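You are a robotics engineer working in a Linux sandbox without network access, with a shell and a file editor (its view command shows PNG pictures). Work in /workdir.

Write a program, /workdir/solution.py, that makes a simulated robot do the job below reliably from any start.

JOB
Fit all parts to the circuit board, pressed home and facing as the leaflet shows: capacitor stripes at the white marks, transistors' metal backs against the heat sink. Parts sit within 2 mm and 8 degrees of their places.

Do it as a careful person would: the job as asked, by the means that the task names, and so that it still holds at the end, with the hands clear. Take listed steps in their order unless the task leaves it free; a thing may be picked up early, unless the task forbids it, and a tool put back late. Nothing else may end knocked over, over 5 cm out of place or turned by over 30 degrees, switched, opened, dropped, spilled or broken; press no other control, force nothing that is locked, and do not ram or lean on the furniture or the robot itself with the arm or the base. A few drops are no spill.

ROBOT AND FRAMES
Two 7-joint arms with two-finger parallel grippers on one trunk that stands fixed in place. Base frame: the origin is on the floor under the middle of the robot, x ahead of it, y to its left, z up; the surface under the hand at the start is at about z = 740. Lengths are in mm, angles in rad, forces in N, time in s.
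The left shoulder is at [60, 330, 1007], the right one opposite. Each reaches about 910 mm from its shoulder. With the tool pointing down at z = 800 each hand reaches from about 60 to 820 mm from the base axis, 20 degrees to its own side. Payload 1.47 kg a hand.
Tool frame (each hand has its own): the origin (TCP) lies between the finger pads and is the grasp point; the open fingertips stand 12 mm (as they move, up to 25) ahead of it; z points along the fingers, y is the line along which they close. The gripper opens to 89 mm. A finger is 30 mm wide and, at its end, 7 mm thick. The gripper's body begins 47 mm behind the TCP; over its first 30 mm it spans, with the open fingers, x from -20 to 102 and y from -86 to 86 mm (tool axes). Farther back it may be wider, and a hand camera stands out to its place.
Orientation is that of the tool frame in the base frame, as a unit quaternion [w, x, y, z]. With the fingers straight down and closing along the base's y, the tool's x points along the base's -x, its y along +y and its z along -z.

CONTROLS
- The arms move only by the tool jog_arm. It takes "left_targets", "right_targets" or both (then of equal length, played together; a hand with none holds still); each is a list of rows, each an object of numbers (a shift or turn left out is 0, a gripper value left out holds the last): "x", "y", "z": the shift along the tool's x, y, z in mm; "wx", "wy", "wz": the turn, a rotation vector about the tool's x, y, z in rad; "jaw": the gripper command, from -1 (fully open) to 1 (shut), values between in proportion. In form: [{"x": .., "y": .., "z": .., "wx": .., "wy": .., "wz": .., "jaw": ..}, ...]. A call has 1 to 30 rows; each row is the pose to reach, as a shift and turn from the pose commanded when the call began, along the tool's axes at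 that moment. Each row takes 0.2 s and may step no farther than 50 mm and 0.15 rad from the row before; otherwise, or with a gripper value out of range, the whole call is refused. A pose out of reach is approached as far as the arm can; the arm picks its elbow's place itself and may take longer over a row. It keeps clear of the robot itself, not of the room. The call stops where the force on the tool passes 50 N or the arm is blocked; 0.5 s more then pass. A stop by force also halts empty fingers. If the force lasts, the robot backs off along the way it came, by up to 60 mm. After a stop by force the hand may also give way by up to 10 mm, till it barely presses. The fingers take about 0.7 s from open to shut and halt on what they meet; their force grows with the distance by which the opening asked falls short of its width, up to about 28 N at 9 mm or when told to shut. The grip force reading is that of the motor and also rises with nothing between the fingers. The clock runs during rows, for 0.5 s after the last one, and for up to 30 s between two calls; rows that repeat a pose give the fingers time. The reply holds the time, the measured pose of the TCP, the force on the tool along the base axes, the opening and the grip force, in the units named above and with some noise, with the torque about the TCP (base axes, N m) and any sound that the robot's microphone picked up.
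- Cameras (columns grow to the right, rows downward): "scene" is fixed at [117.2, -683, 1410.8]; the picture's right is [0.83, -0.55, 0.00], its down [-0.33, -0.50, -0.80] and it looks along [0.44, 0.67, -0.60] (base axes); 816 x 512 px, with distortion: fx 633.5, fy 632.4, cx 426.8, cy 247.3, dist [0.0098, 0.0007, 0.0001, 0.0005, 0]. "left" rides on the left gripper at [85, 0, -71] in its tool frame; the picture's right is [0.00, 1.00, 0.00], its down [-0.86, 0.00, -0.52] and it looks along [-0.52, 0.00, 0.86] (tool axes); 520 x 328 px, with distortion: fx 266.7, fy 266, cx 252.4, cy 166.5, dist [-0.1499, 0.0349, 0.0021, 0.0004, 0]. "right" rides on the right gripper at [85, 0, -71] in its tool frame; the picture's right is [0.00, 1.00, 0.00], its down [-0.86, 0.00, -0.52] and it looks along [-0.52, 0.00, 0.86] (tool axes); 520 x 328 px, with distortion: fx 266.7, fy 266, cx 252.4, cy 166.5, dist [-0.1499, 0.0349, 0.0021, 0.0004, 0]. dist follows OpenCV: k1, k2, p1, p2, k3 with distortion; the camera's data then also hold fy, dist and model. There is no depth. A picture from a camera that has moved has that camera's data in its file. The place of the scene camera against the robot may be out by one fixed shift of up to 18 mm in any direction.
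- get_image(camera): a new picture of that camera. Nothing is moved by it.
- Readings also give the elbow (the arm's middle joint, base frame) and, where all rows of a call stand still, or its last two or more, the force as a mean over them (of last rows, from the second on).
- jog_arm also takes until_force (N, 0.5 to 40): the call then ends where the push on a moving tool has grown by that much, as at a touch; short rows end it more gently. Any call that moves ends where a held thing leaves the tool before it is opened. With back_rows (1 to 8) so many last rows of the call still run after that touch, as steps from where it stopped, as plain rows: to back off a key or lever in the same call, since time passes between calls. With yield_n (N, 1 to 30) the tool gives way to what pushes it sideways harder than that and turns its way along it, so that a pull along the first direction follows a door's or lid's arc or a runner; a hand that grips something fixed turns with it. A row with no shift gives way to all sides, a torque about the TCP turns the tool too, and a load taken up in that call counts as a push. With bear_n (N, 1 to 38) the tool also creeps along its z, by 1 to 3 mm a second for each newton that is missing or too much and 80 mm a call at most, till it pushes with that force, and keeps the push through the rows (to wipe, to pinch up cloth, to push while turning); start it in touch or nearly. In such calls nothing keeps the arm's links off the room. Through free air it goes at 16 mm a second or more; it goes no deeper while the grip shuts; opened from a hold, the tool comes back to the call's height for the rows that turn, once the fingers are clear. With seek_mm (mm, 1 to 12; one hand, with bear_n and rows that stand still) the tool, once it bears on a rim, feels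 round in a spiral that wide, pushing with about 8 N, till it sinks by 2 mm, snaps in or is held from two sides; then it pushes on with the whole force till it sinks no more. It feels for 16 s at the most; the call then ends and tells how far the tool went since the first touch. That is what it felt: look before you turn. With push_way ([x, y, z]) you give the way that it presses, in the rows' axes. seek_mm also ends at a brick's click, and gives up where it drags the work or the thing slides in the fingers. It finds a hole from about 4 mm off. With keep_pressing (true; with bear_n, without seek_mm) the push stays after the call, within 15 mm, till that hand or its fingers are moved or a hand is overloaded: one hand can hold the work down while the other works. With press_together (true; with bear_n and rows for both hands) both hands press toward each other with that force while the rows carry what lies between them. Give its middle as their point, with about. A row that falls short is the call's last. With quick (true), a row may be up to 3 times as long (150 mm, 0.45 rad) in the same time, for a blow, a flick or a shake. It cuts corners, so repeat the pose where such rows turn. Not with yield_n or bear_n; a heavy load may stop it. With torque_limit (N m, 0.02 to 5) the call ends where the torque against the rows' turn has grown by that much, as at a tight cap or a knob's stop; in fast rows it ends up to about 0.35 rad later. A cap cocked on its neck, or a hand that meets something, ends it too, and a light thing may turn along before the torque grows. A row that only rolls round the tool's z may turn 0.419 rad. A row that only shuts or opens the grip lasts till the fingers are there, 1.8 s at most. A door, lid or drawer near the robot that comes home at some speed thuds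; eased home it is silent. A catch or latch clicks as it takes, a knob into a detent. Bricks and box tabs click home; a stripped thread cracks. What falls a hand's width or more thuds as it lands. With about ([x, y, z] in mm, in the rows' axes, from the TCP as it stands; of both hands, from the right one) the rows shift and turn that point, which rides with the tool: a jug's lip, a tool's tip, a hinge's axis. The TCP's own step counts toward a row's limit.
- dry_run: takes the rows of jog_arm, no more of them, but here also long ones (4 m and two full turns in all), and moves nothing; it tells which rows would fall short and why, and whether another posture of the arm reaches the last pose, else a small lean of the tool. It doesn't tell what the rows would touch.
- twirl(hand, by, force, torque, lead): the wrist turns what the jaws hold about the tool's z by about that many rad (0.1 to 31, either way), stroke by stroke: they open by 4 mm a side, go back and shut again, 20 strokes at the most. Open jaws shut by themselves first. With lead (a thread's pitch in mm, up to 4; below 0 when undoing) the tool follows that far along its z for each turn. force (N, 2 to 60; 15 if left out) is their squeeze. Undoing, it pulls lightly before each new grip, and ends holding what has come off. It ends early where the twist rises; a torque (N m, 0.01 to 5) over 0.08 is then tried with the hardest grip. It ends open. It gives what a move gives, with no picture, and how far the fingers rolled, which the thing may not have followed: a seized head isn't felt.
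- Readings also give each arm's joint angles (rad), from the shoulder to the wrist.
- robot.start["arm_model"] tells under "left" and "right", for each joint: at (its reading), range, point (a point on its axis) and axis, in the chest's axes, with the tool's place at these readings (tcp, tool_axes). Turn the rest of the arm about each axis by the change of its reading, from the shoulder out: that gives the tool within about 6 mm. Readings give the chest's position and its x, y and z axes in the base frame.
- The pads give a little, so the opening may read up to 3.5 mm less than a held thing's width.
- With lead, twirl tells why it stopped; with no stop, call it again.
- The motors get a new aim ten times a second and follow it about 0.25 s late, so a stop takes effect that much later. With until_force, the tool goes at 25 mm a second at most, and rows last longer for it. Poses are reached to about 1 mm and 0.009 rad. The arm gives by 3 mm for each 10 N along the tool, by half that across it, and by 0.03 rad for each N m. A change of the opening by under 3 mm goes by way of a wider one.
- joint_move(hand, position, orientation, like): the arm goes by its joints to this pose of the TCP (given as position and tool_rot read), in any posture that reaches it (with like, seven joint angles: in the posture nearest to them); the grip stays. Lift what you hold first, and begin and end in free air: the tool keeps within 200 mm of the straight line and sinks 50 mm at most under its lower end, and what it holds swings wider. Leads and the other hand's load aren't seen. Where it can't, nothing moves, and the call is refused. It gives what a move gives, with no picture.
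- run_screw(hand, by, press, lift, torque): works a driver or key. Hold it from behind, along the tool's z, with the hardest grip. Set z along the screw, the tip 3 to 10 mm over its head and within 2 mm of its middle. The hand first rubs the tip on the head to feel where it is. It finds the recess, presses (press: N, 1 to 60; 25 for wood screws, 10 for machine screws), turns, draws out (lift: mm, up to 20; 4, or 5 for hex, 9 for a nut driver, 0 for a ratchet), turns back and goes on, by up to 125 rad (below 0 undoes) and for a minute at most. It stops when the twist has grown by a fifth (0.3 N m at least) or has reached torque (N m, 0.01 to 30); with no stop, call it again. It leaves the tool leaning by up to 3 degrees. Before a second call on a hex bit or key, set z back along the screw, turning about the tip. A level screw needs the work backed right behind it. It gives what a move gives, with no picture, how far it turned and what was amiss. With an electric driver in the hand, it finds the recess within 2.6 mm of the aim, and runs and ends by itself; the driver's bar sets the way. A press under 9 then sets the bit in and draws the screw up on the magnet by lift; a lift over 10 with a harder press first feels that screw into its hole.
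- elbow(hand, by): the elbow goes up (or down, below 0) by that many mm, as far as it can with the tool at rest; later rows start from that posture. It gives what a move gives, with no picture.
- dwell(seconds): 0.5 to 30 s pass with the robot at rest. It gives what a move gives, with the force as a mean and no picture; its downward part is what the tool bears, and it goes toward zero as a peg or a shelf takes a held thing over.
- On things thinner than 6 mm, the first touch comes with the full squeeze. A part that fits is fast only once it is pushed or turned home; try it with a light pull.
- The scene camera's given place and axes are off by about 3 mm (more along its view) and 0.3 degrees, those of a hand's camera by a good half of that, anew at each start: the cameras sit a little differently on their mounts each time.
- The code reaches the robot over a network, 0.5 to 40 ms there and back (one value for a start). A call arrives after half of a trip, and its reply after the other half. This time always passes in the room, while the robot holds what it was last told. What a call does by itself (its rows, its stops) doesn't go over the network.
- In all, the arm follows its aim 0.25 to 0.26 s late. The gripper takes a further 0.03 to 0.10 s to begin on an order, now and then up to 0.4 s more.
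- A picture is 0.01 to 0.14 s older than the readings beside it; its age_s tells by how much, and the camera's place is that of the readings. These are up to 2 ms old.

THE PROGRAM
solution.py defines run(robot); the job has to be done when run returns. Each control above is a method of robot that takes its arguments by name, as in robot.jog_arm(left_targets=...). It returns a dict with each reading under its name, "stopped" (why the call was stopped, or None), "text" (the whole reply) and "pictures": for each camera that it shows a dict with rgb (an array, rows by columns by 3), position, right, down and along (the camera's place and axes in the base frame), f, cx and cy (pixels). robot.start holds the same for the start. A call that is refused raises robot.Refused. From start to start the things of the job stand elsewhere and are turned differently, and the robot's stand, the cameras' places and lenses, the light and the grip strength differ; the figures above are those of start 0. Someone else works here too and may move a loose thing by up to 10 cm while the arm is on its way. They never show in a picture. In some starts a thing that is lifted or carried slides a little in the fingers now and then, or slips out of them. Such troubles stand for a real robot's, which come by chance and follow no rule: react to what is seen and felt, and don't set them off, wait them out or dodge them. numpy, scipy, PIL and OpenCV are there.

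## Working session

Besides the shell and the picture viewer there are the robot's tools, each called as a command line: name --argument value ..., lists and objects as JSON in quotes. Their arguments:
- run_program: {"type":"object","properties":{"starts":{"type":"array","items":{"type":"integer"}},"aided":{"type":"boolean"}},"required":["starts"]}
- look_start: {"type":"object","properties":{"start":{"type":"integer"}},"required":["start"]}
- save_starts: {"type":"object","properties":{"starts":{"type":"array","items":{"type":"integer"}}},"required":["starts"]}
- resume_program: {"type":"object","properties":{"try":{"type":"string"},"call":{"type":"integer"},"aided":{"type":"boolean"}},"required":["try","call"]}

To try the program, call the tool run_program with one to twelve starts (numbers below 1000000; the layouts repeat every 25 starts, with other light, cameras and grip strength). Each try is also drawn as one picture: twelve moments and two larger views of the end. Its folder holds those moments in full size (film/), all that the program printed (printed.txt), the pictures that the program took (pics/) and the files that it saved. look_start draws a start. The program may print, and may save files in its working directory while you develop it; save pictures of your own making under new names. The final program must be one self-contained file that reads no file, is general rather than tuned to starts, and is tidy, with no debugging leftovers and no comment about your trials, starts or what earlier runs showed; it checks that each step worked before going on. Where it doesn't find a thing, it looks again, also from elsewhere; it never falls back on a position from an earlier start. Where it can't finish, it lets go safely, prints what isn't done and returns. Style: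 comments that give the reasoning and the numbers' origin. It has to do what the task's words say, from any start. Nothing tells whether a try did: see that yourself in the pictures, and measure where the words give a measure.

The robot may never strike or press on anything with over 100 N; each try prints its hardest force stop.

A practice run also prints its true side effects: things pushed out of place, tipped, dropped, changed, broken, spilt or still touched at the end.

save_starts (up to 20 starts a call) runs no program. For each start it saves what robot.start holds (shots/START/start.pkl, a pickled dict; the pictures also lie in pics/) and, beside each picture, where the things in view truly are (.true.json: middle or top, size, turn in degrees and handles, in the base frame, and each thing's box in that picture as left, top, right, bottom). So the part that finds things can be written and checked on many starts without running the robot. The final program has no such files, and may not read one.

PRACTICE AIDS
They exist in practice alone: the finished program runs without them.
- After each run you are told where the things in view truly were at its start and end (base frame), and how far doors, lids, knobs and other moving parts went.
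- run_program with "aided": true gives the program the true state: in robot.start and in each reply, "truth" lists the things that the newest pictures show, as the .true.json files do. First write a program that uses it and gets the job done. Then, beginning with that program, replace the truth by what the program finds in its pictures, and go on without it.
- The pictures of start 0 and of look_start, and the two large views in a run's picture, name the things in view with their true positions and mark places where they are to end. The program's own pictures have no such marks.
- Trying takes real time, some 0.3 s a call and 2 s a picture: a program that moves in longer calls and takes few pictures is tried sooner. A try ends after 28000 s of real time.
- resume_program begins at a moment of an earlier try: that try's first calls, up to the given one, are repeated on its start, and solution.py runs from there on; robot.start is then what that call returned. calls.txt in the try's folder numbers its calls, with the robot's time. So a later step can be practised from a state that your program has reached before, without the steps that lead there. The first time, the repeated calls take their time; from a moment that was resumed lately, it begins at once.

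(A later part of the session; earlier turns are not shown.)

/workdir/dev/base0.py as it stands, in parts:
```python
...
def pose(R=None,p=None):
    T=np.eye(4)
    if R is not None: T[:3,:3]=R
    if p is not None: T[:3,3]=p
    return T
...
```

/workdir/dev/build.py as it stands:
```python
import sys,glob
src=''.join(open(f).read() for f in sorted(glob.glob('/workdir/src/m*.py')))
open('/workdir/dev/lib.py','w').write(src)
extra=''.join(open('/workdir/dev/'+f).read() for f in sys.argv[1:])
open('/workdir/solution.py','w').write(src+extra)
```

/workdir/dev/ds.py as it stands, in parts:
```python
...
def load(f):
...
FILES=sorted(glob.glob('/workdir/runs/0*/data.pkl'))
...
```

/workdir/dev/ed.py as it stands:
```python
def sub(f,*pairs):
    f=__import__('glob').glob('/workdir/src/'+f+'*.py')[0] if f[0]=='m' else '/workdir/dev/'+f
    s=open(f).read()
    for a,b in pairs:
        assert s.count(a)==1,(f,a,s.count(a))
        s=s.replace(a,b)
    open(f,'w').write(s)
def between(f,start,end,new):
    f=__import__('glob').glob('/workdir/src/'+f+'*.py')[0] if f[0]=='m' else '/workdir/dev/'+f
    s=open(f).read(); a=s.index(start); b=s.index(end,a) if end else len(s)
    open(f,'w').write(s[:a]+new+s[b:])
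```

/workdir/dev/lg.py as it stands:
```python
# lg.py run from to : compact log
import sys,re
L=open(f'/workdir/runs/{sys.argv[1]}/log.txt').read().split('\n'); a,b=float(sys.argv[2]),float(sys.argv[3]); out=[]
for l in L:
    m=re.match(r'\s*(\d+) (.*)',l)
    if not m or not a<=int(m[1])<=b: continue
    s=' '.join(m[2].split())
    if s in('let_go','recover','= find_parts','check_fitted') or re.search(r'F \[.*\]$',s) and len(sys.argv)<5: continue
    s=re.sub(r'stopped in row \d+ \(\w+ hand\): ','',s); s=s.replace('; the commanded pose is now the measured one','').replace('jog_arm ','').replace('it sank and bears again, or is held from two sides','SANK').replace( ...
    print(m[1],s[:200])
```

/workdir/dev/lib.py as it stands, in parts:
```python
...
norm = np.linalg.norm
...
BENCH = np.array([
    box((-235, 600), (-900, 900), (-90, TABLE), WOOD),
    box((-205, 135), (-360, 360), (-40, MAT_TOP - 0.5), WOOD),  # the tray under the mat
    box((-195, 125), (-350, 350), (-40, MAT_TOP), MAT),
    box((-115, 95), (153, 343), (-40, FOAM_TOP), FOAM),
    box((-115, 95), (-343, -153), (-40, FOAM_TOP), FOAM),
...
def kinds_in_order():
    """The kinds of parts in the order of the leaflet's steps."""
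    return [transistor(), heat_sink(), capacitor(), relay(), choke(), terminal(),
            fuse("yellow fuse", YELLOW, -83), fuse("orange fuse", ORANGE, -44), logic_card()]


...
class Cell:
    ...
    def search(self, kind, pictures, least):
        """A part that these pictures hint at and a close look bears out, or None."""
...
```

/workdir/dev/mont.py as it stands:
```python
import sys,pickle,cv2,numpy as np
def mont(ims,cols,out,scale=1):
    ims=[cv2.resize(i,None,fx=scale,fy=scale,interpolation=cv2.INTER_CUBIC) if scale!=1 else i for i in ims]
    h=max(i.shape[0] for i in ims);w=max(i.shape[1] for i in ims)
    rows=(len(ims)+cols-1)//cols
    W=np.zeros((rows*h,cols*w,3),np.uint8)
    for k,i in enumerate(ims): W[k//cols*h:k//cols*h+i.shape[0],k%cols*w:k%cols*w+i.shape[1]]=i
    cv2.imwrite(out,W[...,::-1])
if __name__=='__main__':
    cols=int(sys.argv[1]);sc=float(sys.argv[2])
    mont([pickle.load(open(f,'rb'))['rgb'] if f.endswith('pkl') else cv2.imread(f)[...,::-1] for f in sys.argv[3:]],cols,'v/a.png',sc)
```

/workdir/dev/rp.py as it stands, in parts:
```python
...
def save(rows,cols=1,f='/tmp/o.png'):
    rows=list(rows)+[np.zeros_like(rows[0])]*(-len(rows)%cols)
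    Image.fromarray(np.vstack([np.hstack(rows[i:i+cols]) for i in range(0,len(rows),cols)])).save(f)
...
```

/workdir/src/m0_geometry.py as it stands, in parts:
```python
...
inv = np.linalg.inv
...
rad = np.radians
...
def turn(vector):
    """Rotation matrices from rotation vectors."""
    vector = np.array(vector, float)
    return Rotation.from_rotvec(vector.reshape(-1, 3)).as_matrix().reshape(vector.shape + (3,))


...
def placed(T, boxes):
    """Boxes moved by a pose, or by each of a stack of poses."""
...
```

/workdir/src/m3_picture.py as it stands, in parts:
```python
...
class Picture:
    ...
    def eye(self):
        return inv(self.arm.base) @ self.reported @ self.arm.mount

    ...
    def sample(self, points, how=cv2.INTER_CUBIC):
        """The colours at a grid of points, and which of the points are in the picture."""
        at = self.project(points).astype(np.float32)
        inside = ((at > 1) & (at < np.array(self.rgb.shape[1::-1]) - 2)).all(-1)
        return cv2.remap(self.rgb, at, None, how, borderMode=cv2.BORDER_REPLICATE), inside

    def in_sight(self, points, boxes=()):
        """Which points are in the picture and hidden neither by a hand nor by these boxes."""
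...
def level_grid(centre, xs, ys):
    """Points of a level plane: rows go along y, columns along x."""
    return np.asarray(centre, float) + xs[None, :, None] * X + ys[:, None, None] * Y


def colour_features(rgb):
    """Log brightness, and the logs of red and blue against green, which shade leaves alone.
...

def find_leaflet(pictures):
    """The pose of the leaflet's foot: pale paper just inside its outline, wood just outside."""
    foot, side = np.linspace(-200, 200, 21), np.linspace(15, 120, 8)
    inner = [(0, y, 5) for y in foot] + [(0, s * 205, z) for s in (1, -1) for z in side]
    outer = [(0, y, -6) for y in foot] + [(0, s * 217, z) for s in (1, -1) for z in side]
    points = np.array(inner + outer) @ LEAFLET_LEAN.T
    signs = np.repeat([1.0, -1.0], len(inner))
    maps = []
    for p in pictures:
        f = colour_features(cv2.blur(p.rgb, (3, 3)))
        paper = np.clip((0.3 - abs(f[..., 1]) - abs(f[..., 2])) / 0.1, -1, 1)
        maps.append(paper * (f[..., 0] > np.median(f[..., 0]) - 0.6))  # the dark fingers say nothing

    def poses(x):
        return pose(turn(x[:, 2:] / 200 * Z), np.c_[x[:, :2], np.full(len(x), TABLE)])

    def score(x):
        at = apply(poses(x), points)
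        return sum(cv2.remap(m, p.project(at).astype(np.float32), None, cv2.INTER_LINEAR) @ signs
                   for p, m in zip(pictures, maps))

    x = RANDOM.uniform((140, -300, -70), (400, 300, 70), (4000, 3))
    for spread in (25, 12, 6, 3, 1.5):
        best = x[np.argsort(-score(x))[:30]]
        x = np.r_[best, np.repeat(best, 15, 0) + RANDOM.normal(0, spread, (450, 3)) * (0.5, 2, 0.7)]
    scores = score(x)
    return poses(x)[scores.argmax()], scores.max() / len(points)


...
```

```bash
cd /workdir; export OMP_NUM_THREADS=1 OPENBLAS_NUM_THREADS=1; python3 dev/lg.py 020_start11 655 1470 | cut -c1-165
```

```text
660 locate orange fuse q1.80 c2.59[2.7 2.5 2.4] o0.63 lead441 d[-0.3 -0.2 0.5] 0.7deg ERR[-0.5 -0.7 0.4] yaw0 tilt1(87)
660 locate capacitor q1.26 c2.18[2.1 2 2.4] o0.44 lead282 d[-0.2 -0.3 0.2] 1.8deg ERR[-0.7 -0.1 0.3] yaw3 tilt0(0)
660 pick_up right w25.0 cost0.6 z[0 0 -1] y[0.7 -0.7 0 ] tip[0 0 3.3] lean0
668 st True q0.99 c1.86[1.9] o0.35 lead0
673 close_on width 24.8 of 25.0 off [-0.7 1.1 -0.5]
674 #386 right F [1.3, -1.6, 3.5] w 24.8 [54.3 -214.3 -6 ] FORCE
678 #388 right F [-3.2, -1.9, 1.4] w 32.1 [50.4 -213.5 -0.3] FORCE
683 #391 right F [-1.2, -2.5, 5.5] w 31.1 [54.9 -215.4 0.4] FORCE
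691 SETBACK it could not be lifted
691 look_at capacitor [161 -347 -14] z[0.02 -0 -1 ]
701 locate capacitor q1.23 c2.50[2.6 2.4 2.5] o0.43 lead154 d[0.4 -6.1 -1.6] 24.4deg ERR[0.1 -0.5 -0.3] yaw-3 tilt-1(109)
701 locate relay q1.52 c1.38[1.8 1 1.4] o0.53 lead91 d[0.5 0.1 -0.2] 0.6deg ERR[-0.2 0.2 -0 ] yaw-97 tilt1(90)
701 locate capacitor q1.17 c2.11[1.9 2.2 2.2] o0.41 lead254 d[0.1 0.3 0.2] 2.3deg ERR[-0.5 0.2 -0.5] yaw-2 tilt-2(180)
701 pick_up right w25.0 cost4.8 z[0 0 1] y[0.5 -0.9 0 ] tip[0 0 13] lean2
713 st True q1.24 c1.99[2] o0.44 lead0
719 close_on width 25.0 of 25.0 off [0.4 0.3 -0.5]
722 inspect right
730 #414 joint_move DROP [array([-12., -254., 3])] [89.1, 0.0] stopped (right hand): the held thing left the tool; the comm
730 SETBACK it slipped out of the fingers
745 search capacitor 4 pictures 0.9
745 found capacitor [40 -168 5] q1.5 ERR[-1.4 -0.9 0.2] yaw0 tilt1(89)
745 look_at capacitor [40 -168 5] z[0.39 -0.92 0.01]
753 locate capacitor q1.37 c1.92[2.2 1.8 1.7] o0.48 lead248 d[-2.5 -4.3 -1.4] 2.6deg ERR[-0.3 -0.2 -0.2] yaw3 tilt2(0)
753 locate orange fuse q1.55 c2.61[2.6 2.7 2.4] o0.54 lead347 d[-2.9 -1.3 -0.4] 179.9deg ERR[-0.4 0 -0 ] yaw-0 tilt2(87)
753 locate capacitor q1.25 c2.16[1.5 2.5 2.3] o0.44 lead42 d[0.7 0.4 -0.1] 2.9deg ERR[-0.7 -0.5 0.2] yaw-2 tilt2(89)
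753 pick_up left w25.0 cost5.0 z[-1 0.3 -0 ] y[0.3 1 -0 ] tip[-4.8 1.3 -0.5] lean7
764 st True q1.18 c1.85[1.9] o0.41 lead0
770 close_on width 25.1 of 25.0 off [-0 -0.9 -1.2]
774 inspect left
791 fit_in_hand q1.30 c1.89[1.9 2.3 1.8 0.8] o0.46 lead94 d[-0.9 -0.1 -0.7] 12.1deg w25.4 y[0.45 0.89 0.01]
791 inspect ERR[0.3 -3.3 1.6] yaw-0 tilt-0(131)
791 hand_over from left w25.0 cost4.0 z[0 0 -1] y[0.3 -1 0 ] tip[-0 -0 19] at [-7 -244 80]
809 close_on width 24.7 of 25.0 off [-0.9 0.9 -0.9]
816 inspect right
829 fit_in_hand q1.41 c1.80[1.5 1.8 1.8 1.9] o0.49 lead412 d[0 0.8 -1.1] 3.6deg w25.0 y[0.2 -0.98 -0.01]
829 inspect ERR[1.2 0.2 1 ] yaw4 tilt-1(35)
829 press_home right lean1
839 #476 right F [-1.3, 0.1, 0.7] w 24.7 [-2.1 81.2 8.1] FORCE
849 #477 right F [0.8, 0.7, 1.3] M [-0.03, 0.04, 0.03] 12 seek w 24.4 [-3.6 79.5 0.6] heard: snap SANK
849 press_home True [-1.6 -0.5 0.6] 0.7deg
864 locate capacitor q1.89 c2.10[1.8 2.1 2.2] o0.66 lead163 d[-1.7 -1 0.2] 3.1deg ERR[0.3 0.1 0.4] yaw-3 tilt1(1)
864 there q1.38 c1.84[1.7 1.7 2.1] o0.48 lead0 d[-0.9 -0.5 -0.2] 4.5deg
864 fill ######## capacitor2 cpu 129 real 1812 call 486
864 look_at capacitor [146 -305 -13] z[0.58 0.75 -0.31]
882 locate relay q1.45 c1.35[1 1.3 1.8] o0.51 lead102 d[-0 -0.2 -0 ] 1.8deg ERR[-0.2 0 -0.2] yaw-13 tilt-0(90)
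882 locate capacitor q1.33 c2.47[2.5 2.4 2.4] o0.47 lead209 d[-0.2 0.2 0.4] 2.3deg ERR[-0 -0.3 0.1] yaw-3 tilt1(108)
882 pick_up right w25.0 cost4.8 z[0.8 0.5 0.3] y[-0.5 0.9 0 ] tip[8 4.6 -2.5] lean8
892 st True q1.14 c2.50[2.5] o0.40 lead0
897 close_on width 24.4 of 25.0 off [-0.8 0.4 -0.5]
900 inspect right
914 fit_in_hand q1.58 c1.95[0.8 2.1 2.6 2.1] o0.55 lead208 d[-2.2 -0.1 -0.3] 3.2deg w24.7 y[-0.55 0.84 -0.01]
914 inspect ERR[1.1 0.1 0.1] yaw-2 tilt-0(154)
914 hand_over from right w25.0 cost3.4 z[0 -0 -1] y[-0.9 -0.5 0 ] tip[0 -0 15] at [-13 -265 91]
930 close_on width 24.2 of 25.0 off [-0.3 0.6 -0.2]
936 inspect left
953 fit_in_hand q1.22 c1.74[1.6 1.8 2.2 1.3] o0.43 lead275 d[-3 0.6 1.1] 3.1deg w24.5 y[-0.89 -0.46 -0 ]
953 inspect ERR[0 -0.8 1.7] yaw4 tilt-0(46)
953 press_home left lean2
965 #539 left F [-0.6, -0.2, 0.2] w 24.2 [-2 39.8 7 ] FORCE
973 #540 left F [0.4, -0.7, -2.0] M [-0.05, -0.02, 0.0] 12 seek w 24.2 [-3.3 37.9 1.1] heard: snap SANK
973 press_home True [-1.3 -2.1 1.1] 4.0deg
987 locate capacitor q1.73 c2.04[2.1 2.4 1.5] o0.61 lead186 d[-1.3 -1.3 -0.1] 2.6deg ERR[-0.3 -0.2 0.1] yaw2 tilt0(1)
987 there q1.20 c1.85[1.7 2.5 1.2] o0.42 lead0 d[-0.4 -0.4 -0.6] 1.1deg
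987 fill ######## capacitor3 cpu 139 real 2041 call 549
987 look_at capacitor [52 -215 9] z[-0.02 0.03 1 ]
1003 locate orange fuse q1.58 c2.52[2.5 2 2.6] o0.55 lead353 d[0.4 -0.1 0.5] 1.2deg ERR[0 -0.1 0.4] yaw0 tilt1(87)
1003 locate capacitor q1.41 c2.25[2.4 2.3 1.9] o0.49 lead123 d[0.2 0.8 0.4] 3.9deg ERR[-0.1 0.7 0.2] yaw-0 tilt1(0)
1003 pick_up right w25.0 cost0.6 z[0 -0 -1] y[1 0 0] tip[0 -0 3.3] lean1
1008 st True q1.13 c1.72[1.7] o0.39 lead0
1013 close_on width 24.9 of 25.0 off [-1 1.2 -1.1]
1014 #563 right F [-0.8, 0.7, 2.8] w 24.9 [51.7 -214.3 -6.8] FORCE
1018 #565 right F [-3.0, -1.3, 2.1] w 31.9 [47.7 -214.3 -1.6] FORCE
1024 SETBACK it could not be lifted
1024 look_at capacitor [51 -214 8] z[-0 -0 1]
1032 locate orange fuse q1.75 c2.69[2.6 2.6 2.7] o0.61 lead508 d[-0.4 -0.4 -0.2] 0.6deg ERR[-0.4 -0.4 0.2] yaw-0 tilt1(87)
1032 locate capacitor q1.36 c2.01[1.9 1.8 2.2] o0.47 lead149 d[-0.5 -0.3 1.2] 5.3deg ERR[-0.2 0.4 -0 ] yaw-6 tilt1(0)
1032 pick_up right w25.0 cost0.7 z[0 -0 -1] y[-0.9 -0.5 0 ] tip[0 -0 3.3] lean1
1038 st True q1.32 c2.34[2.3] o0.46 lead0
1043 close_on width 24.8 of 25.0 off [0 -1.2 -0.7]
1044 #582 right F [7.1, 2.0, 0.6] w 24.8 [51.2 -215.1 -6.8] FORCE
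1048 #584 right F [-2.2, 0.1, 5.4] w 30.2 [49 -216.9 1.6] FORCE
1058 inspect right
1070 fit_in_hand q1.49 c1.83[1.1 2 2.2 2 ] o0.52 lead396 d[-0.3 -1.1 -1.9] 14.2deg w25.2 y[-0.94 -0.33 -0 ]
1070 inspect ERR[0.7 0.2 0.6] yaw5 tilt-0(33)
1070 lay_down
1078 #600 right F [-0.3, -0.3, 1.6] w 24.9 [24.7 -229.5 -0.2] FORCE
1082 look_at capacitor [25 -229 16] z[0 0 1]
1091 locate capacitor q1.40 c1.94[1.8 2.1 1.9] o0.49 lead229 d[-30.5 13.7 -10.2] 89.0deg ERR[-0.3 -0 -0.6] yaw-0 tilt-1(90)
1091 pick_up left w25.0 cost5.0 z[1 -0.3 0 ] y[0.3 1 -0 ] tip[4.8 -1.3 -0.5] lean3
1102 st True q1.53 c2.25[2.2] o0.54 lead0
1108 close_on width 24.2 of 25.0 off [0.5 -0 -1.3]
1112 inspect left
1128 fit_in_hand q1.36 c1.66[1 2.1 1.5 2 ] o0.47 lead189 d[0.4 0.4 -1.2] 6.6deg w24.5 y[0.16 0.99 -0.01]
1128 inspect ERR[-1.6 -1.2 1.5] yaw0 tilt1(123)
1128 hand_over from left w25.0 cost3.7 z[0 -0 -1] y[1 0 0] tip[0 0 19] at [36 -238 85]
1146 close_on width 24.7 of 25.0 off [-0.1 -0.5 0.1]
1153 inspect right
1167 fit_in_hand q1.36 c1.70[1.4 1.3 1.9 2 ] o0.48 lead425 d[2.3 -0.2 -0.1] 4.0deg w25.0 y[1 -0.05 -0.01]
1167 inspect ERR[0.7 0.5 0.8] yaw4 tilt1(39)
1167 press_home right lean2
1178 #656 right F [0.2, 0.1, -0.6] w 24.7 [-2.3 -0.2 6.5] FORCE
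1186 #657 right F [-0.2, 0.5, -0.3] M [0.0, -0.03, 0.01] 12 seek w 24.7 [-5.4 -0.1 0.8] heard: snap SANK
1186 press_home True [-3.4 -0.1 0.8] 1.5deg
1201 locate capacitor q1.70 c2.11[2.4 2.3 1.5] o0.60 lead184 d[-5.2 -1.6 0.2] 4.3deg ERR[-0.1 0.3 0.3] yaw2 tilt1(3)
1201 there q0.40 c1.03[1.8 0.9 0.3] o0.20 lead0 d[-0.4 -0 0.1] 4.3deg
1211 locate capacitor q1.61 c2.05[2 1.9 2.1] o0.56 lead255 d[-5.2 -1.5 0.3] 4.0deg ERR[-0.2 0.3 0.5] yaw4 tilt0(3)
1211 there q0.51 c1.26[1.3 1.3 1.1] o0.19 lead0 d[-0.1 -0.1 -0.2] 6.2deg
1211 SETBACK it does not sit in its place as it should
1221 search capacitor 4 pictures 0.9
1221 found capacitor [-7 -1 17] q1.6 ERR[-0 0.4 0.7] yaw1 tilt1(3)
1221 look_at capacitor [-7 -1 17] z[-0.03 0.06 1 ]
1234 locate capacitor q1.72 c2.09[1.6 2.3 2.2] o0.60 lead285 d[-0.2 -0.2 -0.2] 2.1deg ERR[-0.2 0.1 0.5] yaw-1 tilt1(3)
1234 pick_up left w25.0 cost0.7 z[0 0 -1] y[0.9 -0.5 0 ] tip[0 0 10] lean4
1242 st True q1.51 c1.43[1.4] o0.53 lead0
1248 close_on width 24.5 of 25.0 off [0.2 0.3 0 ]
1249 #693 left F [-2.0, 1.1, 2.8] w 24.5 [-6.9 -2.6 3.6] FORCE
1254 SETBACK it could not be lifted
1254 look_at capacitor [-7 -1 20] z[-0.02 0.07 1 ]
1262 locate capacitor q1.70 c1.89[1.5 1.7 2.4] o0.60 lead246 d[-0.1 -0 -0.5] 0.9deg ERR[-0.4 0.4 0.3] yaw-1 tilt0(3)
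1262 pick_up left w25.0 cost0.6 z[0 -0 -1] y[-1 -0 0] tip[0 -0 3.3] lean3
1267 st True q1.65 c2.43[2.4] o0.58 lead0
1273 close_on width 25.2 of 25.0 off [-1.6 -0.2 0.2]
1274 #709 left F [-0.6, 0.3, -0.1] w 24.9 [-6.7 -3.3 33.7] heard: pop
1276 inspect left
1292 fit_in_hand q1.31 c1.90[2.2 1.9 2.1 1.2] o0.46 lead380 d[0.5 0.1 -1.1] 2.2deg w25.2 y[-1 0.03 0 ]
1292 inspect ERR[-0.8 -1 1.6] yaw-0 tilt-1(38)
1292 press_home left lean1
1304 #728 left F [0.4, -0.8, -0.1] w 24.9 [-1.9 -0.3 7.1] FORCE
1326 press_home False [-2.1 0.7 52 ] 0.3deg
1326 inspect left
1344 fit_in_hand q1.38 c1.47[1.4 1.1 1.7 1.6] o0.48 lead343 d[0.5 -0.2 0.1] 0.9deg w25.2 y[-1 0.03 -0 ]
1344 inspect ERR[0.7 -0.8 1.4] yaw1 tilt1(36)
1344 press_home left lean0
1356 #749 left F [-0.2, -0.6, -0.6] w 24.9 [-1.2 0.2 6.9] FORCE
1374 #751 left F [0.5, -0.7, 0.7] w 24.9 [-7.4 -3.4 5.9] FORCE
1376 #752 left F [-0.4, -0.3, -0.2] w 24.9 [-7.4 -3.4 6 ] FORCE
1376 press_home True [-5.4 -3.4 6 ] 3.9deg
1380 press_on
1386 #758 left F [0.4, 0.0, 0.1] w 0.0 [-10.1 -4.3 61.9] FORCE
1388 #759 left F [-2.9, 0.7, 10.7] M [0.07, 0.06, -0.01] 11 w 0.0 [-9.6 -4.7 57.2] heard: snap
1401 locate capacitor q1.71 c1.98[2.4 2.1 1.4] o0.60 lead276 d[-4.9 -2.9 -0.1] 1.1deg ERR[0.1 0.1 0 ] yaw2 tilt0(0)
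1401 there q0.41 c0.99[1.2 0.8 1 ] o0.21 lead0 d[-0 -0.4 -0.1] 3.4deg
1410 locate capacitor q1.65 c2.16[1.6 2.4 2.3] o0.58 lead109 d[-4.8 -2.9 0.2] 3.4deg ERR[0.3 0.2 0.4] yaw-2 tilt0(0)
1410 there q0.52 c1.23[0.5 1.1 1.9] o0.20 lead0 d[-0.1 0.3 -0.1] 1.0deg
1410 SETBACK it does not sit in its place as it should
1410 look_at capacitor [-7 -3 16] z[-0.01 0 1 ]
1418 locate capacitor q1.69 c1.70[2.3 1.4 1.3] o0.59 lead315 d[0 0.1 0.1] 1.9deg ERR[0.3 0.2 0.4] yaw-1 tilt1(0)
1418 pick_up left w25.0 cost0.6 z[0 -0 -1] y[-0.9 -0.5 0 ] tip[0 -0 3.3] lean1
1425 st True q1.65 c2.38[2.4] o0.58 lead0
1431 close_on width 25.2 of 25.0 off [0.5 0.9 -0.2]
1432 #787 left F [-1.4, 0.0, 2.8] w 25.2 [-6.5 -2.1 2.2] FORCE
1436 SETBACK it could not be lifted
1436 look_at capacitor [-4 -1 17] z[-0.01 -0.01 1 ]
1446 locate capacitor q1.69 c1.73[1.4 2.4 1.5] o0.59 lead247 d[-2.4 -1.6 0.6] 0.8deg ERR[0.1 -0.5 -0.2] yaw-0 tilt1(0)
1446 pick_up left w25.0 cost1.6 z[0.2 0.1 -1 ] y[-0.5 0.9 0 ] tip[0.3 0.2 14.8] lean15
1455 st True q1.55 c2.44[2.4] o0.54 lead0
1460 close_on width 25.2 of 25.0 off [-2.3 0.1 -1.2]
1462 #803 left F [0.2, 1.4, 3.7] w 25.0 [-6.8 -2.9 3.5] FORCE
1466 SETBACK it could not be lifted
```

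```bash
cd /workdir; export OMP_NUM_THREADS=1 OPENBLAS_NUM_THREADS=1; python3 dev/lg.py 020_start1 270 475 | cut -c1-165; echo; python3 dev/lg.py 020_start1 1470 1560 all | cut -c1-220; grep -h -c REFUSED runs/020_*/log.txt; grep -h REFUSED runs/020_*/log.txt | cut -c1-260 | head
```

```text
276 locate transistor q1.35 c1.27[0.7 0.9 2.1] o0.47 lead128 d[1 0.8 0.4] 8.5deg ERR[1.2 -0.4 0.4] yaw-1 tilt6(2)
276 there q1.26 c1.29[0.8 1.1 1.7] o0.44 lead0 d[0 0.4 0.2] 1.4deg
276 fill ######## transistor3 cpu 109 real 817 call 149
276 look_at transistor [-5 277 8] z[-0.06 0.01 1 ]
291 locate transistor q1.18 c0.35[-0.1 1.3 -0.1] o0.47 lead176 d[-0.5 -0.3 0.2] 2.9deg ERR[-0.1 0.4 1 ] yaw-1 tilt2(0)
291 locate transistor q1.22 c1.11[1.7 0.4 1.1] o0.43 lead156 d[0.3 0.2 -0.6] 6.4deg ERR[0.3 0.4 0.5] yaw-4 tilt3(0)
291 pick_up right w5.0 cost1.8 z[0 0.3 -1 ] y[1 0 0] tip[0 -8.3 7.9] lean16
300 st True q1.04 c1.57[1.6] o0.36 lead0
306 close_on width 4.8 of 5.0 off [1.4 -2.1 -0.5]
310 inspect right
322 fit_in_hand q0.52 c0.17[1.5 0.1 -0 -0.4] o0.27 lead72 d[-0 -2 0.7] 0.8deg w5.1 y[1 0 -0]
322 SETBACK it can't be made out in the fingers
322 inspect right
335 fit_in_hand q0.54 c0.19[0.8 -0 0.3 -0.1] o0.28 lead111 d[0.2 -0.5 -1.5] 0.3deg w5.1 y[1 -0 -0]
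335 SETBACK it can't be made out in the fingers
335 inspect right
348 fit_in_hand q0.59 c0.36[1.2 -0.2 0.5 0.1] o0.26 lead38 d[-0.2 0.3 0.1] 1.4deg w5.1 y[1 0 0]
348 SETBACK it can't be made out in the fingers
348 inspect right
362 fit_in_hand q0.71 c0.23[1.2 0.4 0.1 -0.4] o0.33 lead134 d[-0.2 -0.4 -0.3] 4.0deg w5.1 y[1 -0 -0]
362 SETBACK it can't be made out in the fingers
362 inspect right
376 fit_in_hand q0.62 c0.26[1.4 0 0.1 -0.1] o0.29 lead60 d[0.4 0.5 1.4] 2.4deg w5.1 y[1 0 0]
376 SETBACK it can't be made out in the fingers
376 inspect right
388 fit_in_hand q0.72 c0.22[0.6 0.3 0.2 -0.1] o0.33 lead171 d[-0.3 -0.1 -1 ] 2.8deg w5.1 y[1 0 0]
388 SETBACK it can't be made out in the fingers
388 inspect right
401 fit_in_hand q0.59 c0.25[1.6 0 0.1 -0.2] o0.28 lead105 d[0.3 0.1 0.8] 3.0deg w5.1 y[1 0 0]
401 SETBACK it can't be made out in the fingers
401 inspect right
417 fit_in_hand q0.45 c0.07[1.1 -0.2 0 -0.3] o0.27 lead95 d[-1.9 -0.5 -1.4] 2.8deg w5.1 y[1 -0 0]
417 SETBACK it can't be made out in the fingers
417 lay_down
425 #242 right F [0.1, -0.8, 0.8] w 4.8 [-21.8 -248.2 1.4] FORCE
429 look_at transistor [-5 229 8] z[0.03 -0.02 1 ]
441 locate transistor q1.47 c0.60[1.2 0.7 -0.3] o0.51 lead175 d[0.2 -0.2 0.3] 2.4deg ERR[-0.2 0.1 1.3] yaw-2 tilt3(0)
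441 pick_up right w5.0 cost1.5 z[0 -0.3 -1 ] y[-1 -0 0] tip[0 -2.1 10.6] lean15
449 st True q1.39 c1.20[1.2] o0.48 lead0
456 close_on width 5.1 of 5.0 off [1.2 -0.7 -0.3]
459 inspect right
472 fit_in_hand q1.01 c0.60[2.2 0.1 0.2 0.3] o0.35 lead86 d[1.3 -0.7 0.6] 3.0deg w5.0 y[-1 0 0]
472 inspect ERR[-3.4 -0.4 -0.3] yaw-0 tilt3(52)
472 press_home right lean18

1479 locate terminal q1.02 c0.60[0.8 0.6 0.4] o0.51 lead107 d[0.3 0.4 1.4] 0.5deg ERR[0.2 -0.5 1.9] yaw-0 tilt1(0)
1479 there q0.98 c0.59[0.8 0.6 0.4] o0.49 lead0 d[0.2 0.4 1.2] 0.5deg
1479 fill ######## yellow fuse1 cpu 206 real 2961 call 800
1479 look_at yellow fuse [-148 54 -15] z[-0.72 -0.69 0.04]
1491 locate yellow fuse q1.65 c2.28[2.6 1.9 2.2] o0.58 lead666 d[0.8 0.2 0.4] 0.6deg ERR[-0.1 -0.5 0.7] yaw0 tilt1(87)
1491 pick_up left w29.0 cost5.1 z[-1 0 -0] y[0 1 0] tip[-1.2 0 -8.5] lean2
1499 POSTURE left [0.08 -0.42 -0.01 2.32 0.01 1.25 -0.7 ] [0.65 0.42 0 1.84 0.05 0.88 -1.77]
1499 #811 joint_move left F [-0.9, 0.7, 0.3] w 42.7 [-233.6 392.2 243.5] stopped (left hand): the arm was blocked
1499 SETBACK the arm was stopped on its way: stopped (left hand): the arm was blocked
1499 look_at yellow fuse [-147 54 -14] z[-0.73 -0.68 0.03]
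1510 locate yellow fuse q1.49 c2.49[2.6 2.6 2.1] o0.52 lead584 d[-0.1 0 -0.1] 0.6deg ERR[-0.2 -0.4 0.6] yaw0 tilt1(87)
1510 pick_up left w29.0 cost5.1 z[-1 0 -0] y[0 1 0] tip[-1.2 0 -8.5] lean2
1518 st True q1.52 c2.64[2.6] o0.53 lead0
1524 close_on width 29.1 of 29.0 off [1.6 -0.6 -0.7]
1528 inspect left
1544 fit_in_hand q1.48 c1.88[2.6 1.6 1.4 1.1] o0.52 lead771 d[-0.5 -0.4 -0 ] 1.2deg w29.4 y[-0.01 1 -0 ]
1544 inspect ERR[1 0.2 0.3] yaw-1 tilt0(114)
1544 hand_over from left w8.6 cost3.5 z[0 -0 -1] y[-1 -0 0] tip[0 0 14] at [43 202 88]
0
0
0
0
0
3
0
0
0
0
1
0
  1282    REFUSED joint_move it found no way there; nothing moved [0.86 0.99 0.02 1.12 0.1  0.41 2.17] [0.86 0.99 0.02 1.12 0.1  0.41 0.07] True
  1293    REFUSED joint_move it found no way there; nothing moved [0.68 1.01 0.04 0.99 0.68 0.87 0.69] [ 0.68  1.01  0.04  0.99  0.68  0.87 -1.4 ] True
  1412    REFUSED joint_move it found no way there; nothing moved [ 0.84  0.98  0.04  1.14  0.45  0.39 -0.48] [0.84 0.98 0.04 1.14 0.45 0.39 1.59] True
  1316    REFUSED joint_move it found no way there; nothing moved [ 0.79  0.99 -0.01  1.06  0.99  0.63  1.27] [ 0.79  0.99 -0.01  1.06  0.99  0.63 -0.83] True
```

```bash
cd /workdir; export OMP_NUM_THREADS=1 OPENBLAS_NUM_THREADS=1; python3 dev/lg.py 020_start15 2335 2670 | cut -c1-165; echo; python3 dev/lg.py 020_start8 820 900 | cut -c1-165;  python3 dev/lg.py 020_start18 545 600 | cut -c1-165
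```

```text
2340 locate yellow fuse q1.82 c1.33[1 1.7 0.8] o0.64 lead358 d[-0.3 -0.1 0.4] 0.9deg ERR[-0.2 -0.1 0.9] yaw0 tilt-0(1)
2340 there q1.81 c1.34[1 1.7 0.9] o0.63 lead0 d[-0.3 -0.1 0.4] 0.7deg
2340 fill ######## orange fuse1 cpu 243 real 4191 call 1288
2340 look_at orange fuse [33 -381 -25] z[-0.99 0.1 0.01]
2351 locate orange fuse q1.71 c2.67[2.7 2.6 2.6] o0.60 lead917 d[0.2 -0 -0.2] 1.7deg ERR[-1 0.3 0.3] yaw-0 tilt1(87)
2351 pick_up right w41.0 cost10.0 z[-1 0 -0] y[0 0.7 -0.7] tip[-2.6 -9.6 -2.6] lean0
2358 st True q1.57 c2.68[2.7] o0.55 lead0
2368 SETBACK the fingers did not close on it as they should
2368 look_at orange fuse [33 -381 -26] z[-1 0.09 0.03]
2376 locate orange fuse q1.77 c2.46[2.6 2.1 2.6] o0.62 lead903 d[-34.3 -2.9 0.2] 4.0deg ERR[-0.3 -0.2 0.5] yaw-0 tilt2(87)
2376 pick_up right w31.0 cost10.4 z[-1 -0 -0] y[-0 -0 1] tip[-3.2 -16 6 ] lean0
2383 st True q1.76 c2.63[2.6] o0.62 lead0
2393 SETBACK the fingers did not close on it as they should
2393 look_at orange fuse [-1 -384 -25] z[-1 0.02 0.02]
2405 locate orange fuse q1.67 c2.31[1.7 2.6 2.6] o0.58 lead861 d[3.6 0 -0 ] 1.1deg ERR[-0.6 -0.2 0.5] yaw-0 tilt1(87)
2405 pick_up right w41.0 cost13.0 z[-1 0 -0] y[-0 -0.7 0.7] tip[-2.9 -9.6 -2.6] lean0
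2415 st True q1.75 c2.61[2.6] o0.61 lead0
2426 SETBACK the fingers did not close on it as they should
2426 look_at orange fuse [3 -384 -25] z[-1 0.02 0.04]
2435 locate orange fuse q1.86 c2.40[2.5 2 2.6] o0.65 lead829 d[-12.2 9 -0.2] 0.5deg ERR[-0.9 -0.1 0.3] yaw0 tilt1(87)
2435 pick_up right w22.0 cost14.0 z[-1 0 -0] y[0 -0 -1] tip[1.4 -16 10.5] lean0
2442 st True q1.65 c2.55[2.5] o0.58 lead0
2453 SETBACK the fingers did not close on it as they should
2461 search orange fuse 4 pictures 0.9
2461 found orange fuse [2 -375 -25] q1.7 ERR[-0.9 -0.3 0.9] yaw-1 tilt0(87)
2461 look_at orange fuse [2 -375 -25] z[-1 -0.02 0.05]
2472 locate orange fuse q1.65 c2.29[1.5 2.7 2.6] o0.58 lead855 d[0.1 -0.1 -0.5] 1.6deg ERR[-0.8 -0.3 0.5] yaw0 tilt1(87)
2472 pick_up right w22.0 cost11.2 z[-1 -0 -0] y[-0 0 1] tip[1.5 -16 10.5] lean0
2480 st True q1.68 c2.53[2.5] o0.59 lead0
2490 SETBACK the fingers did not close on it as they should
2490 look_at orange fuse [2 -375 -25] z[-1 -0.04 0.03]
2499 locate orange fuse q1.70 c2.61[2.6 2.5 2.6] o0.60 lead819 d[13.6 -0 -0.3] 1.2deg ERR[-1.2 -0.3 0.2] yaw0 tilt1(87)
2499 pick_up right w22.0 cost13.0 z[-0.9 -0.5 -0 ] y[-0 0 1] tip[7.3 -14.3 10.7] lean31
2510 st True q1.66 c2.62[2.6] o0.58 lead0
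2516 close_on width 21.9 of 22.0 off [-1.3 0 0.8]
2519 inspect right
2535 fit_in_hand q1.38 c2.16[2.1 2.5 1.7 2 ] o0.48 lead863 d[-0 0.4 0.5] 3.0deg w22.2 y[-0.07 0.01 1 ]
2535 inspect ERR[1 0.8 -0.7] yaw-0 tilt-2(119)
2535 hand_over from right w30.0 cost12.9 z[0.5 -0.9 0 ] y[-0 -0 -1] tip[-2.6 4.5 6 ] at [-2 -245 91]
2550 close_on width 30.6 of 30.0 off [0.5 -0.2 0.2]
2557 inspect left
2574 fit_in_hand q1.62 c2.31[1.8 2.5 2.4 2.3] o0.57 lead1155 d[-2.1 -0.3 0.3] 1.2deg w30.9 y[-0 0.01 -1 ]
2574 inspect ERR[-0.5 -2.1 1.4] yaw1 tilt1(62)
2574 hand_over from left w8.6 cost4.4 z[0 -0 -1] y[-1 -0 0] tip[0 -23 5] at [-10 -191 85]
2594 close_on width 9.0 of 8.6 off [0.4 -1.2 -1.2]
2602 inspect right
2617 fit_in_hand q1.34 c2.02[0.4 2.5 2.5 1.1] o0.47 lead453 d[1.7 -1.1 2.3] 0.3deg w9.0 y[-1 0 0]
2617 inspect ERR[0.2 -0 -0.3] yaw-0 tilt-1(50)
2617 press_home right lean0
2626 #1452 right F [0.0, -0.2, 1.2] w 8.7 [-49.9 -43.4 19.2] FORCE
2635 #1453 right F [0.8, 0.0, 0.4] M [0.0, 0.01, -0.05] 12 seek w 8.7 [-48.7 -43.3 8.4] SANK
2645 #1458 right F [-1.0, -0.7, 1.2] w 8.7 [-48.6 -43.6 2.5] FORCE
2647 #1459 right F [0.7, -0.2, -0.7] w 8.7 [-48.6 -43.6 2.6] FORCE
2647 press_home True [-1.4 -0.4 -7.9] 2.8deg
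2651 press_on
2659 #1464 right F [-0.9, -1.7, 5.4] w 0.0 [-51.3 -42.4 57.1] heard: snap
2660 #1465 right F [-0.4, 0.2, -0.3] w 0.0 [-52.4 -42.4 56.2] FORCE

821 locate capacitor q1.82 c2.15[1.6 2.3 2.4] o0.64 lead235 d[0 0.4 -0.1] 2.5deg ERR[0.1 0.4 0 ] yaw1 tilt0(2)
821 there q1.78 c2.14[1.6 2.3 2.3] o0.62 lead0 d[0 0.3 -0 ] 2.1deg
821 fill ######## relay1 cpu 114 real 1628 call 455
821 look_at relay [-185 -153 2] z[-0.02 0 1 ]
831 locate relay q1.73 c1.31[1.3 0.7 1.9] o0.61 lead91 d[0.5 -0.3 -0.1] 1.6deg ERR[0.4 -0.5 -0.4] yaw0 tilt1(0)
831 pick_up left w27.4 cost1.0 z[0 0.3 -1 ] y[-1 -0 -0] tip[0 1.5 6.8] lean15
838 st True q1.06 c0.59[0.6] o0.37 lead0
849 SETBACK the fingers did not close on it as they should
849 look_at relay [-185 -154 2] z[0.01 -0.01 1 ]
861 locate relay q-1.55 c-2.54[-3 -1.7 -2.9] o0.12 lead17 d[-15.1 -5.8 5.9] 137.0deg ERR[-59.2 66.4 9.2] yaw94 tilt-60(90)
871 search relay 4 pictures 0.9
871 found relay [-135 -227 -5] q1.8 ERR[0.4 -0.8 0.2] yaw-0 tilt2(90)
871 look_at relay [-135 -227 -5] z[0.87 -0.49 -0.03]
881 locate relay q1.69 c1.01[1 0.9 1.1] o0.59 lead96 d[0.3 -0 0.5] 2.5deg ERR[0.7 -0.8 0.5] yaw-1 tilt-1(90)
881 pick_up right w27.4 cost5.1 z[-1 0 -0.3] y[0 1 0] tip[1 0 -9.1] lean14
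887 st True q1.75 c1.46[1.5] o0.61 lead0
893 close_on width 27.9 of 27.4 off [-0.5 -0.6 -0.1]
896 inspect right
545 locate heat sink q1.19 c1.98[1.9 2.1 2 ] o0.42 lead1554 d[-2.3 -0.1 0.6] 0.5deg ERR[-1.3 -0.2 -0.1] yaw0 tilt-1(180)
545 pick_up left w19.4 cost5.3 z[0 0 1] y[1 0 -0] tip[0 0 21] lean1
548 st True q1.06 c2.10[2.1] o0.37 lead0
555 close_on width 19.9 of 19.4 off [-0.2 -0.1 0.5]
559 inspect left
574 fit_in_hand q0.70 c2.27[2.1 2.3 2.5 2.1] o0.25 lead628 d[2.8 -0 -0.5] 2.0deg w20.2 y[1 0 0]
574 SETBACK it can't be made out in the fingers
574 inspect left
590 fit_in_hand q1.31 c2.45[2.4 2.4 2.3 2.6] o0.46 lead551 d[0.7 0.6 3.3] 2.9deg w20.2 y[1 0 0.01]
590 inspect ERR[-0 1.3 1.6] yaw0 tilt1(142)
590 hand_over from left w19.4 cost4.5 z[0 -0 -1] y[-1 -0 0] tip[0 0 28.6] at [50 -234 130]
```

```bash
cd /workdir; export OMP_NUM_THREADS=1 OPENBLAS_NUM_THREADS=1; cat > /tmp/a.py <<'EOF'
import sys,re,glob,numpy as np
sys.path.insert(0,'/workdir/dev')
from lib import *
K={k.name:k for k in kinds_in_order()}; E=[]
for f in sorted(glob.glob(f'/workdir/runs/{sys.argv[1]}_*/log.txt')):
    cur=None
    for l in open(f):
        s=' '.join(l.split()); m=re.search(r'#### ([a-z ]+)(\d)',s)
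        if m: home=K[m[1]].homes[int(m[2])-1][:3,3]
        if re.match(r'\d+ press_home',s): cur=[]; jm=None; continue
        if cur is None: continue
        m=re.search(r'(joint_move|jog_arm) \w+ F \[.*?\] w \S+ \[(.*?)\]',s)
        if m:
            p=np.array(m[2].split(),float)-home
            if m[1]=='joint_move': jm=p
            else: cur.append(p)
        if 'seek' in s:
            if len(cur)==3: E.append([jm]+cur)
            cur=None
E=np.array(E); n=norm(E[...,:2],axis=2); print(len(E)); print(np.percentile(n,[50,75,90,97,100],axis=0).round(1))
for i in (0,1,2):
    a,b=E[:,i,:2].ravel(),E[:,i+1,:2].ravel(); print(i,'slope',(a@b/(a@a)).round(2),'corr',np.corrcoef(a,b)[0,1].round(2))
EOF
python3 /tmp/a.py 020; ls -la runs/*/data.pkl; ls runs/*/pics 2>/dev/null | head
```

```text
186
[[0.4 0.7 0.5 0.6]
 [0.7 1.1 0.9 0.9]
 [1.  1.5 1.1 1.2]
 [1.2 1.9 1.3 1.5]
 [1.8 3.7 1.6 1.7]]
0 slope -0.99 corr -0.62
1 slope -0.31 corr -0.44
2 slope 0.48 corr 0.44
-rw-r--r-- 1 agent agent 30536782 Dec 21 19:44 runs/009_start0/data.pkl
-rw-r--r-- 1 agent agent 30536300 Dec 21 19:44 runs/009_start11/data.pkl
-rw-r--r-- 1 agent agent 30536711 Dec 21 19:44 runs/009_start18/data.pkl
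-rw-r--r-- 1 agent agent 30536960 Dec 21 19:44 runs/009_start2/data.pkl
-rw-r--r-- 1 agent agent 30536519 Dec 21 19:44 runs/009_start22/data.pkl
-rw-r--r-- 1 agent agent 30536547 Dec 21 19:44 runs/009_start24/data.pkl
-rw-r--r-- 1 agent agent 30536813 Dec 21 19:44 runs/009_start3/data.pkl
-rw-r--r-- 1 agent agent 30536788 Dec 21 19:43 runs/009_start4/data.pkl
-rw-r--r-- 1 agent agent 30536822 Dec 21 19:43 runs/009_start7/data.pkl
-rw-r--r-- 1 agent agent 30536814 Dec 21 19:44 runs/009_start8/data.pkl
-rw-r--r-- 1 agent agent 30536820 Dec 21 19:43 runs/009_start9/data.pkl
```

```bash
cd /workdir; export OMP_NUM_THREADS=1 OPENBLAS_NUM_THREADS=1; cp -r src /tmp/src_020; cat > /tmp/e.py <<'EOF'
import sys; sys.path.insert(0,'/workdir/dev')
from ed import *
sub('m3',('''def find_leaflet(''','''def board_print(pictures, boxes):
    """The board's print, tracks and rings from straight above, two pixels a mm; 0 where these boxes hide them."""
    grid = level_grid((0, 0, 0), np.arange(-86, 86.1, 0.5), np.arange(-126, 126.1, 0.5))
    total = np.zeros(grid.shape[:2], np.float32)
    for picture in pictures:
        grey = colour_features(picture.sample(grid)[0])[..., 0]
        seen = cv2.erode(np.float32(picture.in_sight(grid[::4, ::4] + 0.5 * Z, boxes)), np.ones((3, 3), np.uint8))
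        total += np.clip(grey - cv2.GaussianBlur(grey, (0, 0), 2.5), -0.15, 0.15) * cv2.resize(seen, total.shape[::-1])
    return total


def board_movement(before, now):
    """How the board has shifted and turned between two such views, and their correlation then."""
    best, (rows, columns), reach = (np.eye(4), 0.0), before.shape, 40
    for degrees in np.arange(-5, 5.1, 0.25):
        turned = cv2.warpAffine(before, cv2.getRotationMatrix2D((columns // 2, rows // 2), -degrees, 1), (columns, rows))
        match = cv2.matchTemplate(now, turned[reach:-reach, reach:-reach], cv2.TM_CCORR_NORMED)
        _, value, _, (i, j) = cv2.minMaxLoc(match)
        if value > best[1]:
            best = pose(turn(rad(degrees) * Z), np.array([i - reach, j - reach, 0]) / 2), value
    return best


def find_leaflet('''))
EOF
python3 /tmp/e.py; python3 dev/build.py; cd dev; cat > t_bd.py <<'EOF'
from ds import *
from PIL import Image
for f in FILES[:4]:
    d=load(f); t0=time.time(); ref=board_print(d['cal'],BENCH); t1=time.time(); ims=[ref/len(d['cal'])]
    for p in d['cal'][::3]+d['sur']+[p for _,ps in d['close'] for p in ps]:
        vis=p.in_sight(level_grid((0,0,.5),np.arange(-60,61,10.),np.arange(-100,101,10.)),BENCH).mean()
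        if vis<0.35 or norm(p.eye[:3,3])>270: continue
        t2=time.time(); M=pose(turn(rad(1.6)*Z),(4.2,-7.1,0)); b=p.arm.base; p.arm.base=b@inv(M); h=p.hands; p.hands=placed(M,h)
        now=board_print([p],BENCH); T,v=board_movement(ref,now); p.arm.base=b; p.hands=h; E=inv(M)@T; ims.append(now)
        print(f[-18:-9],f'{vis:.2f} {norm(p.eye[:3,3]):.0f} v{v:.2f}',E[:2,3],round(np.degrees(E[1,0]),2),f'{t1-t0:.2f} {time.time()-t2:.2f}')
Image.fromarray(np.uint8(np.clip(128+np.hstack(ims[:1]+ims[-3:])*800,0,255))).save('/tmp/o.png')
EOF
python3 t_bd.py
```

```text
09_start0 0.90 214 v0.69 [-0.3 -2.4] -0.35 0.24 0.21
09_start0 0.85 214 v0.75 [0.3 0.1] -0.1 0.24 0.20
09_start0 0.90 210 v0.82 [-0.2  0.1] -0.1 0.24 0.20
09_start0 0.91 209 v0.77 [0.3 0.1] 0.15 0.24 0.21
09_start0 0.38 252 v0.56 [-0.2  0.6] -0.1 0.24 0.20
09_start0 0.67 233 v0.53 [0.3 0.6] -0.1 0.24 0.21
09_start0 0.38 145 v0.33 [-0.2 -0.4] -0.1 0.24 0.22
09_start0 0.68 241 v0.57 [-0.2  0.1] -0.1 0.24 0.20
09_start0 0.59 214 v0.43 [1.3 0.6] 0.15 0.24 0.21
09_start0 0.60 265 v0.39 [-0.7 -0.4] -0.35 0.24 0.21
9_start11 0.91 214 v0.85 [-0.2  0.1] -0.1 0.19 0.21
9_start11 0.85 214 v0.71 [0.3 0.1] 0.15 0.19 0.20
9_start11 0.90 213 v0.80 [0.3 0.1] 0.15 0.19 0.20
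9_start11 0.91 212 v0.79 [-0.2  0.1] -0.1 0.19 0.20
9_start18 0.86 218 v0.75 [-0.7  0.1] -0.1 0.18 0.21
9_start18 0.86 218 v0.82 [-0.2  0.1] -0.1 0.18 0.21
9_start18 0.86 213 v0.79 [-0.2  0.1] -0.1 0.18 0.22
9_start18 0.91 213 v0.80 [-0.2  0.1] -0.1 0.18 0.21
9_start18 0.49 248 v0.75 [-0.2  0.6] 0.15 0.18 0.21
9_start18 0.47 242 v0.43 [-1.8 -1.9] -0.35 0.18 0.21
09_start2 0.91 213 v0.85 [-0.2  0.1] -0.1 0.19 0.19
09_start2 0.90 213 v0.84 [-0.2  0.1] -0.1 0.19 0.19
09_start2 0.85 213 v0.69 [-0.2 -0.4] -0.1 0.19 0.20
09_start2 0.91 213 v0.82 [-0.2  0.1] -0.1 0.19 0.20
09_start2 0.57 258 v0.61 [-0.2  0.1] -0.35 0.19 0.19
09_start2 0.37 191 v0.53 [0.3 0.6] 0.15 0.19 0.19
09_start2 0.60 265 v0.39 [-0.7 -0.9] -0.35 0.19 0.20
```

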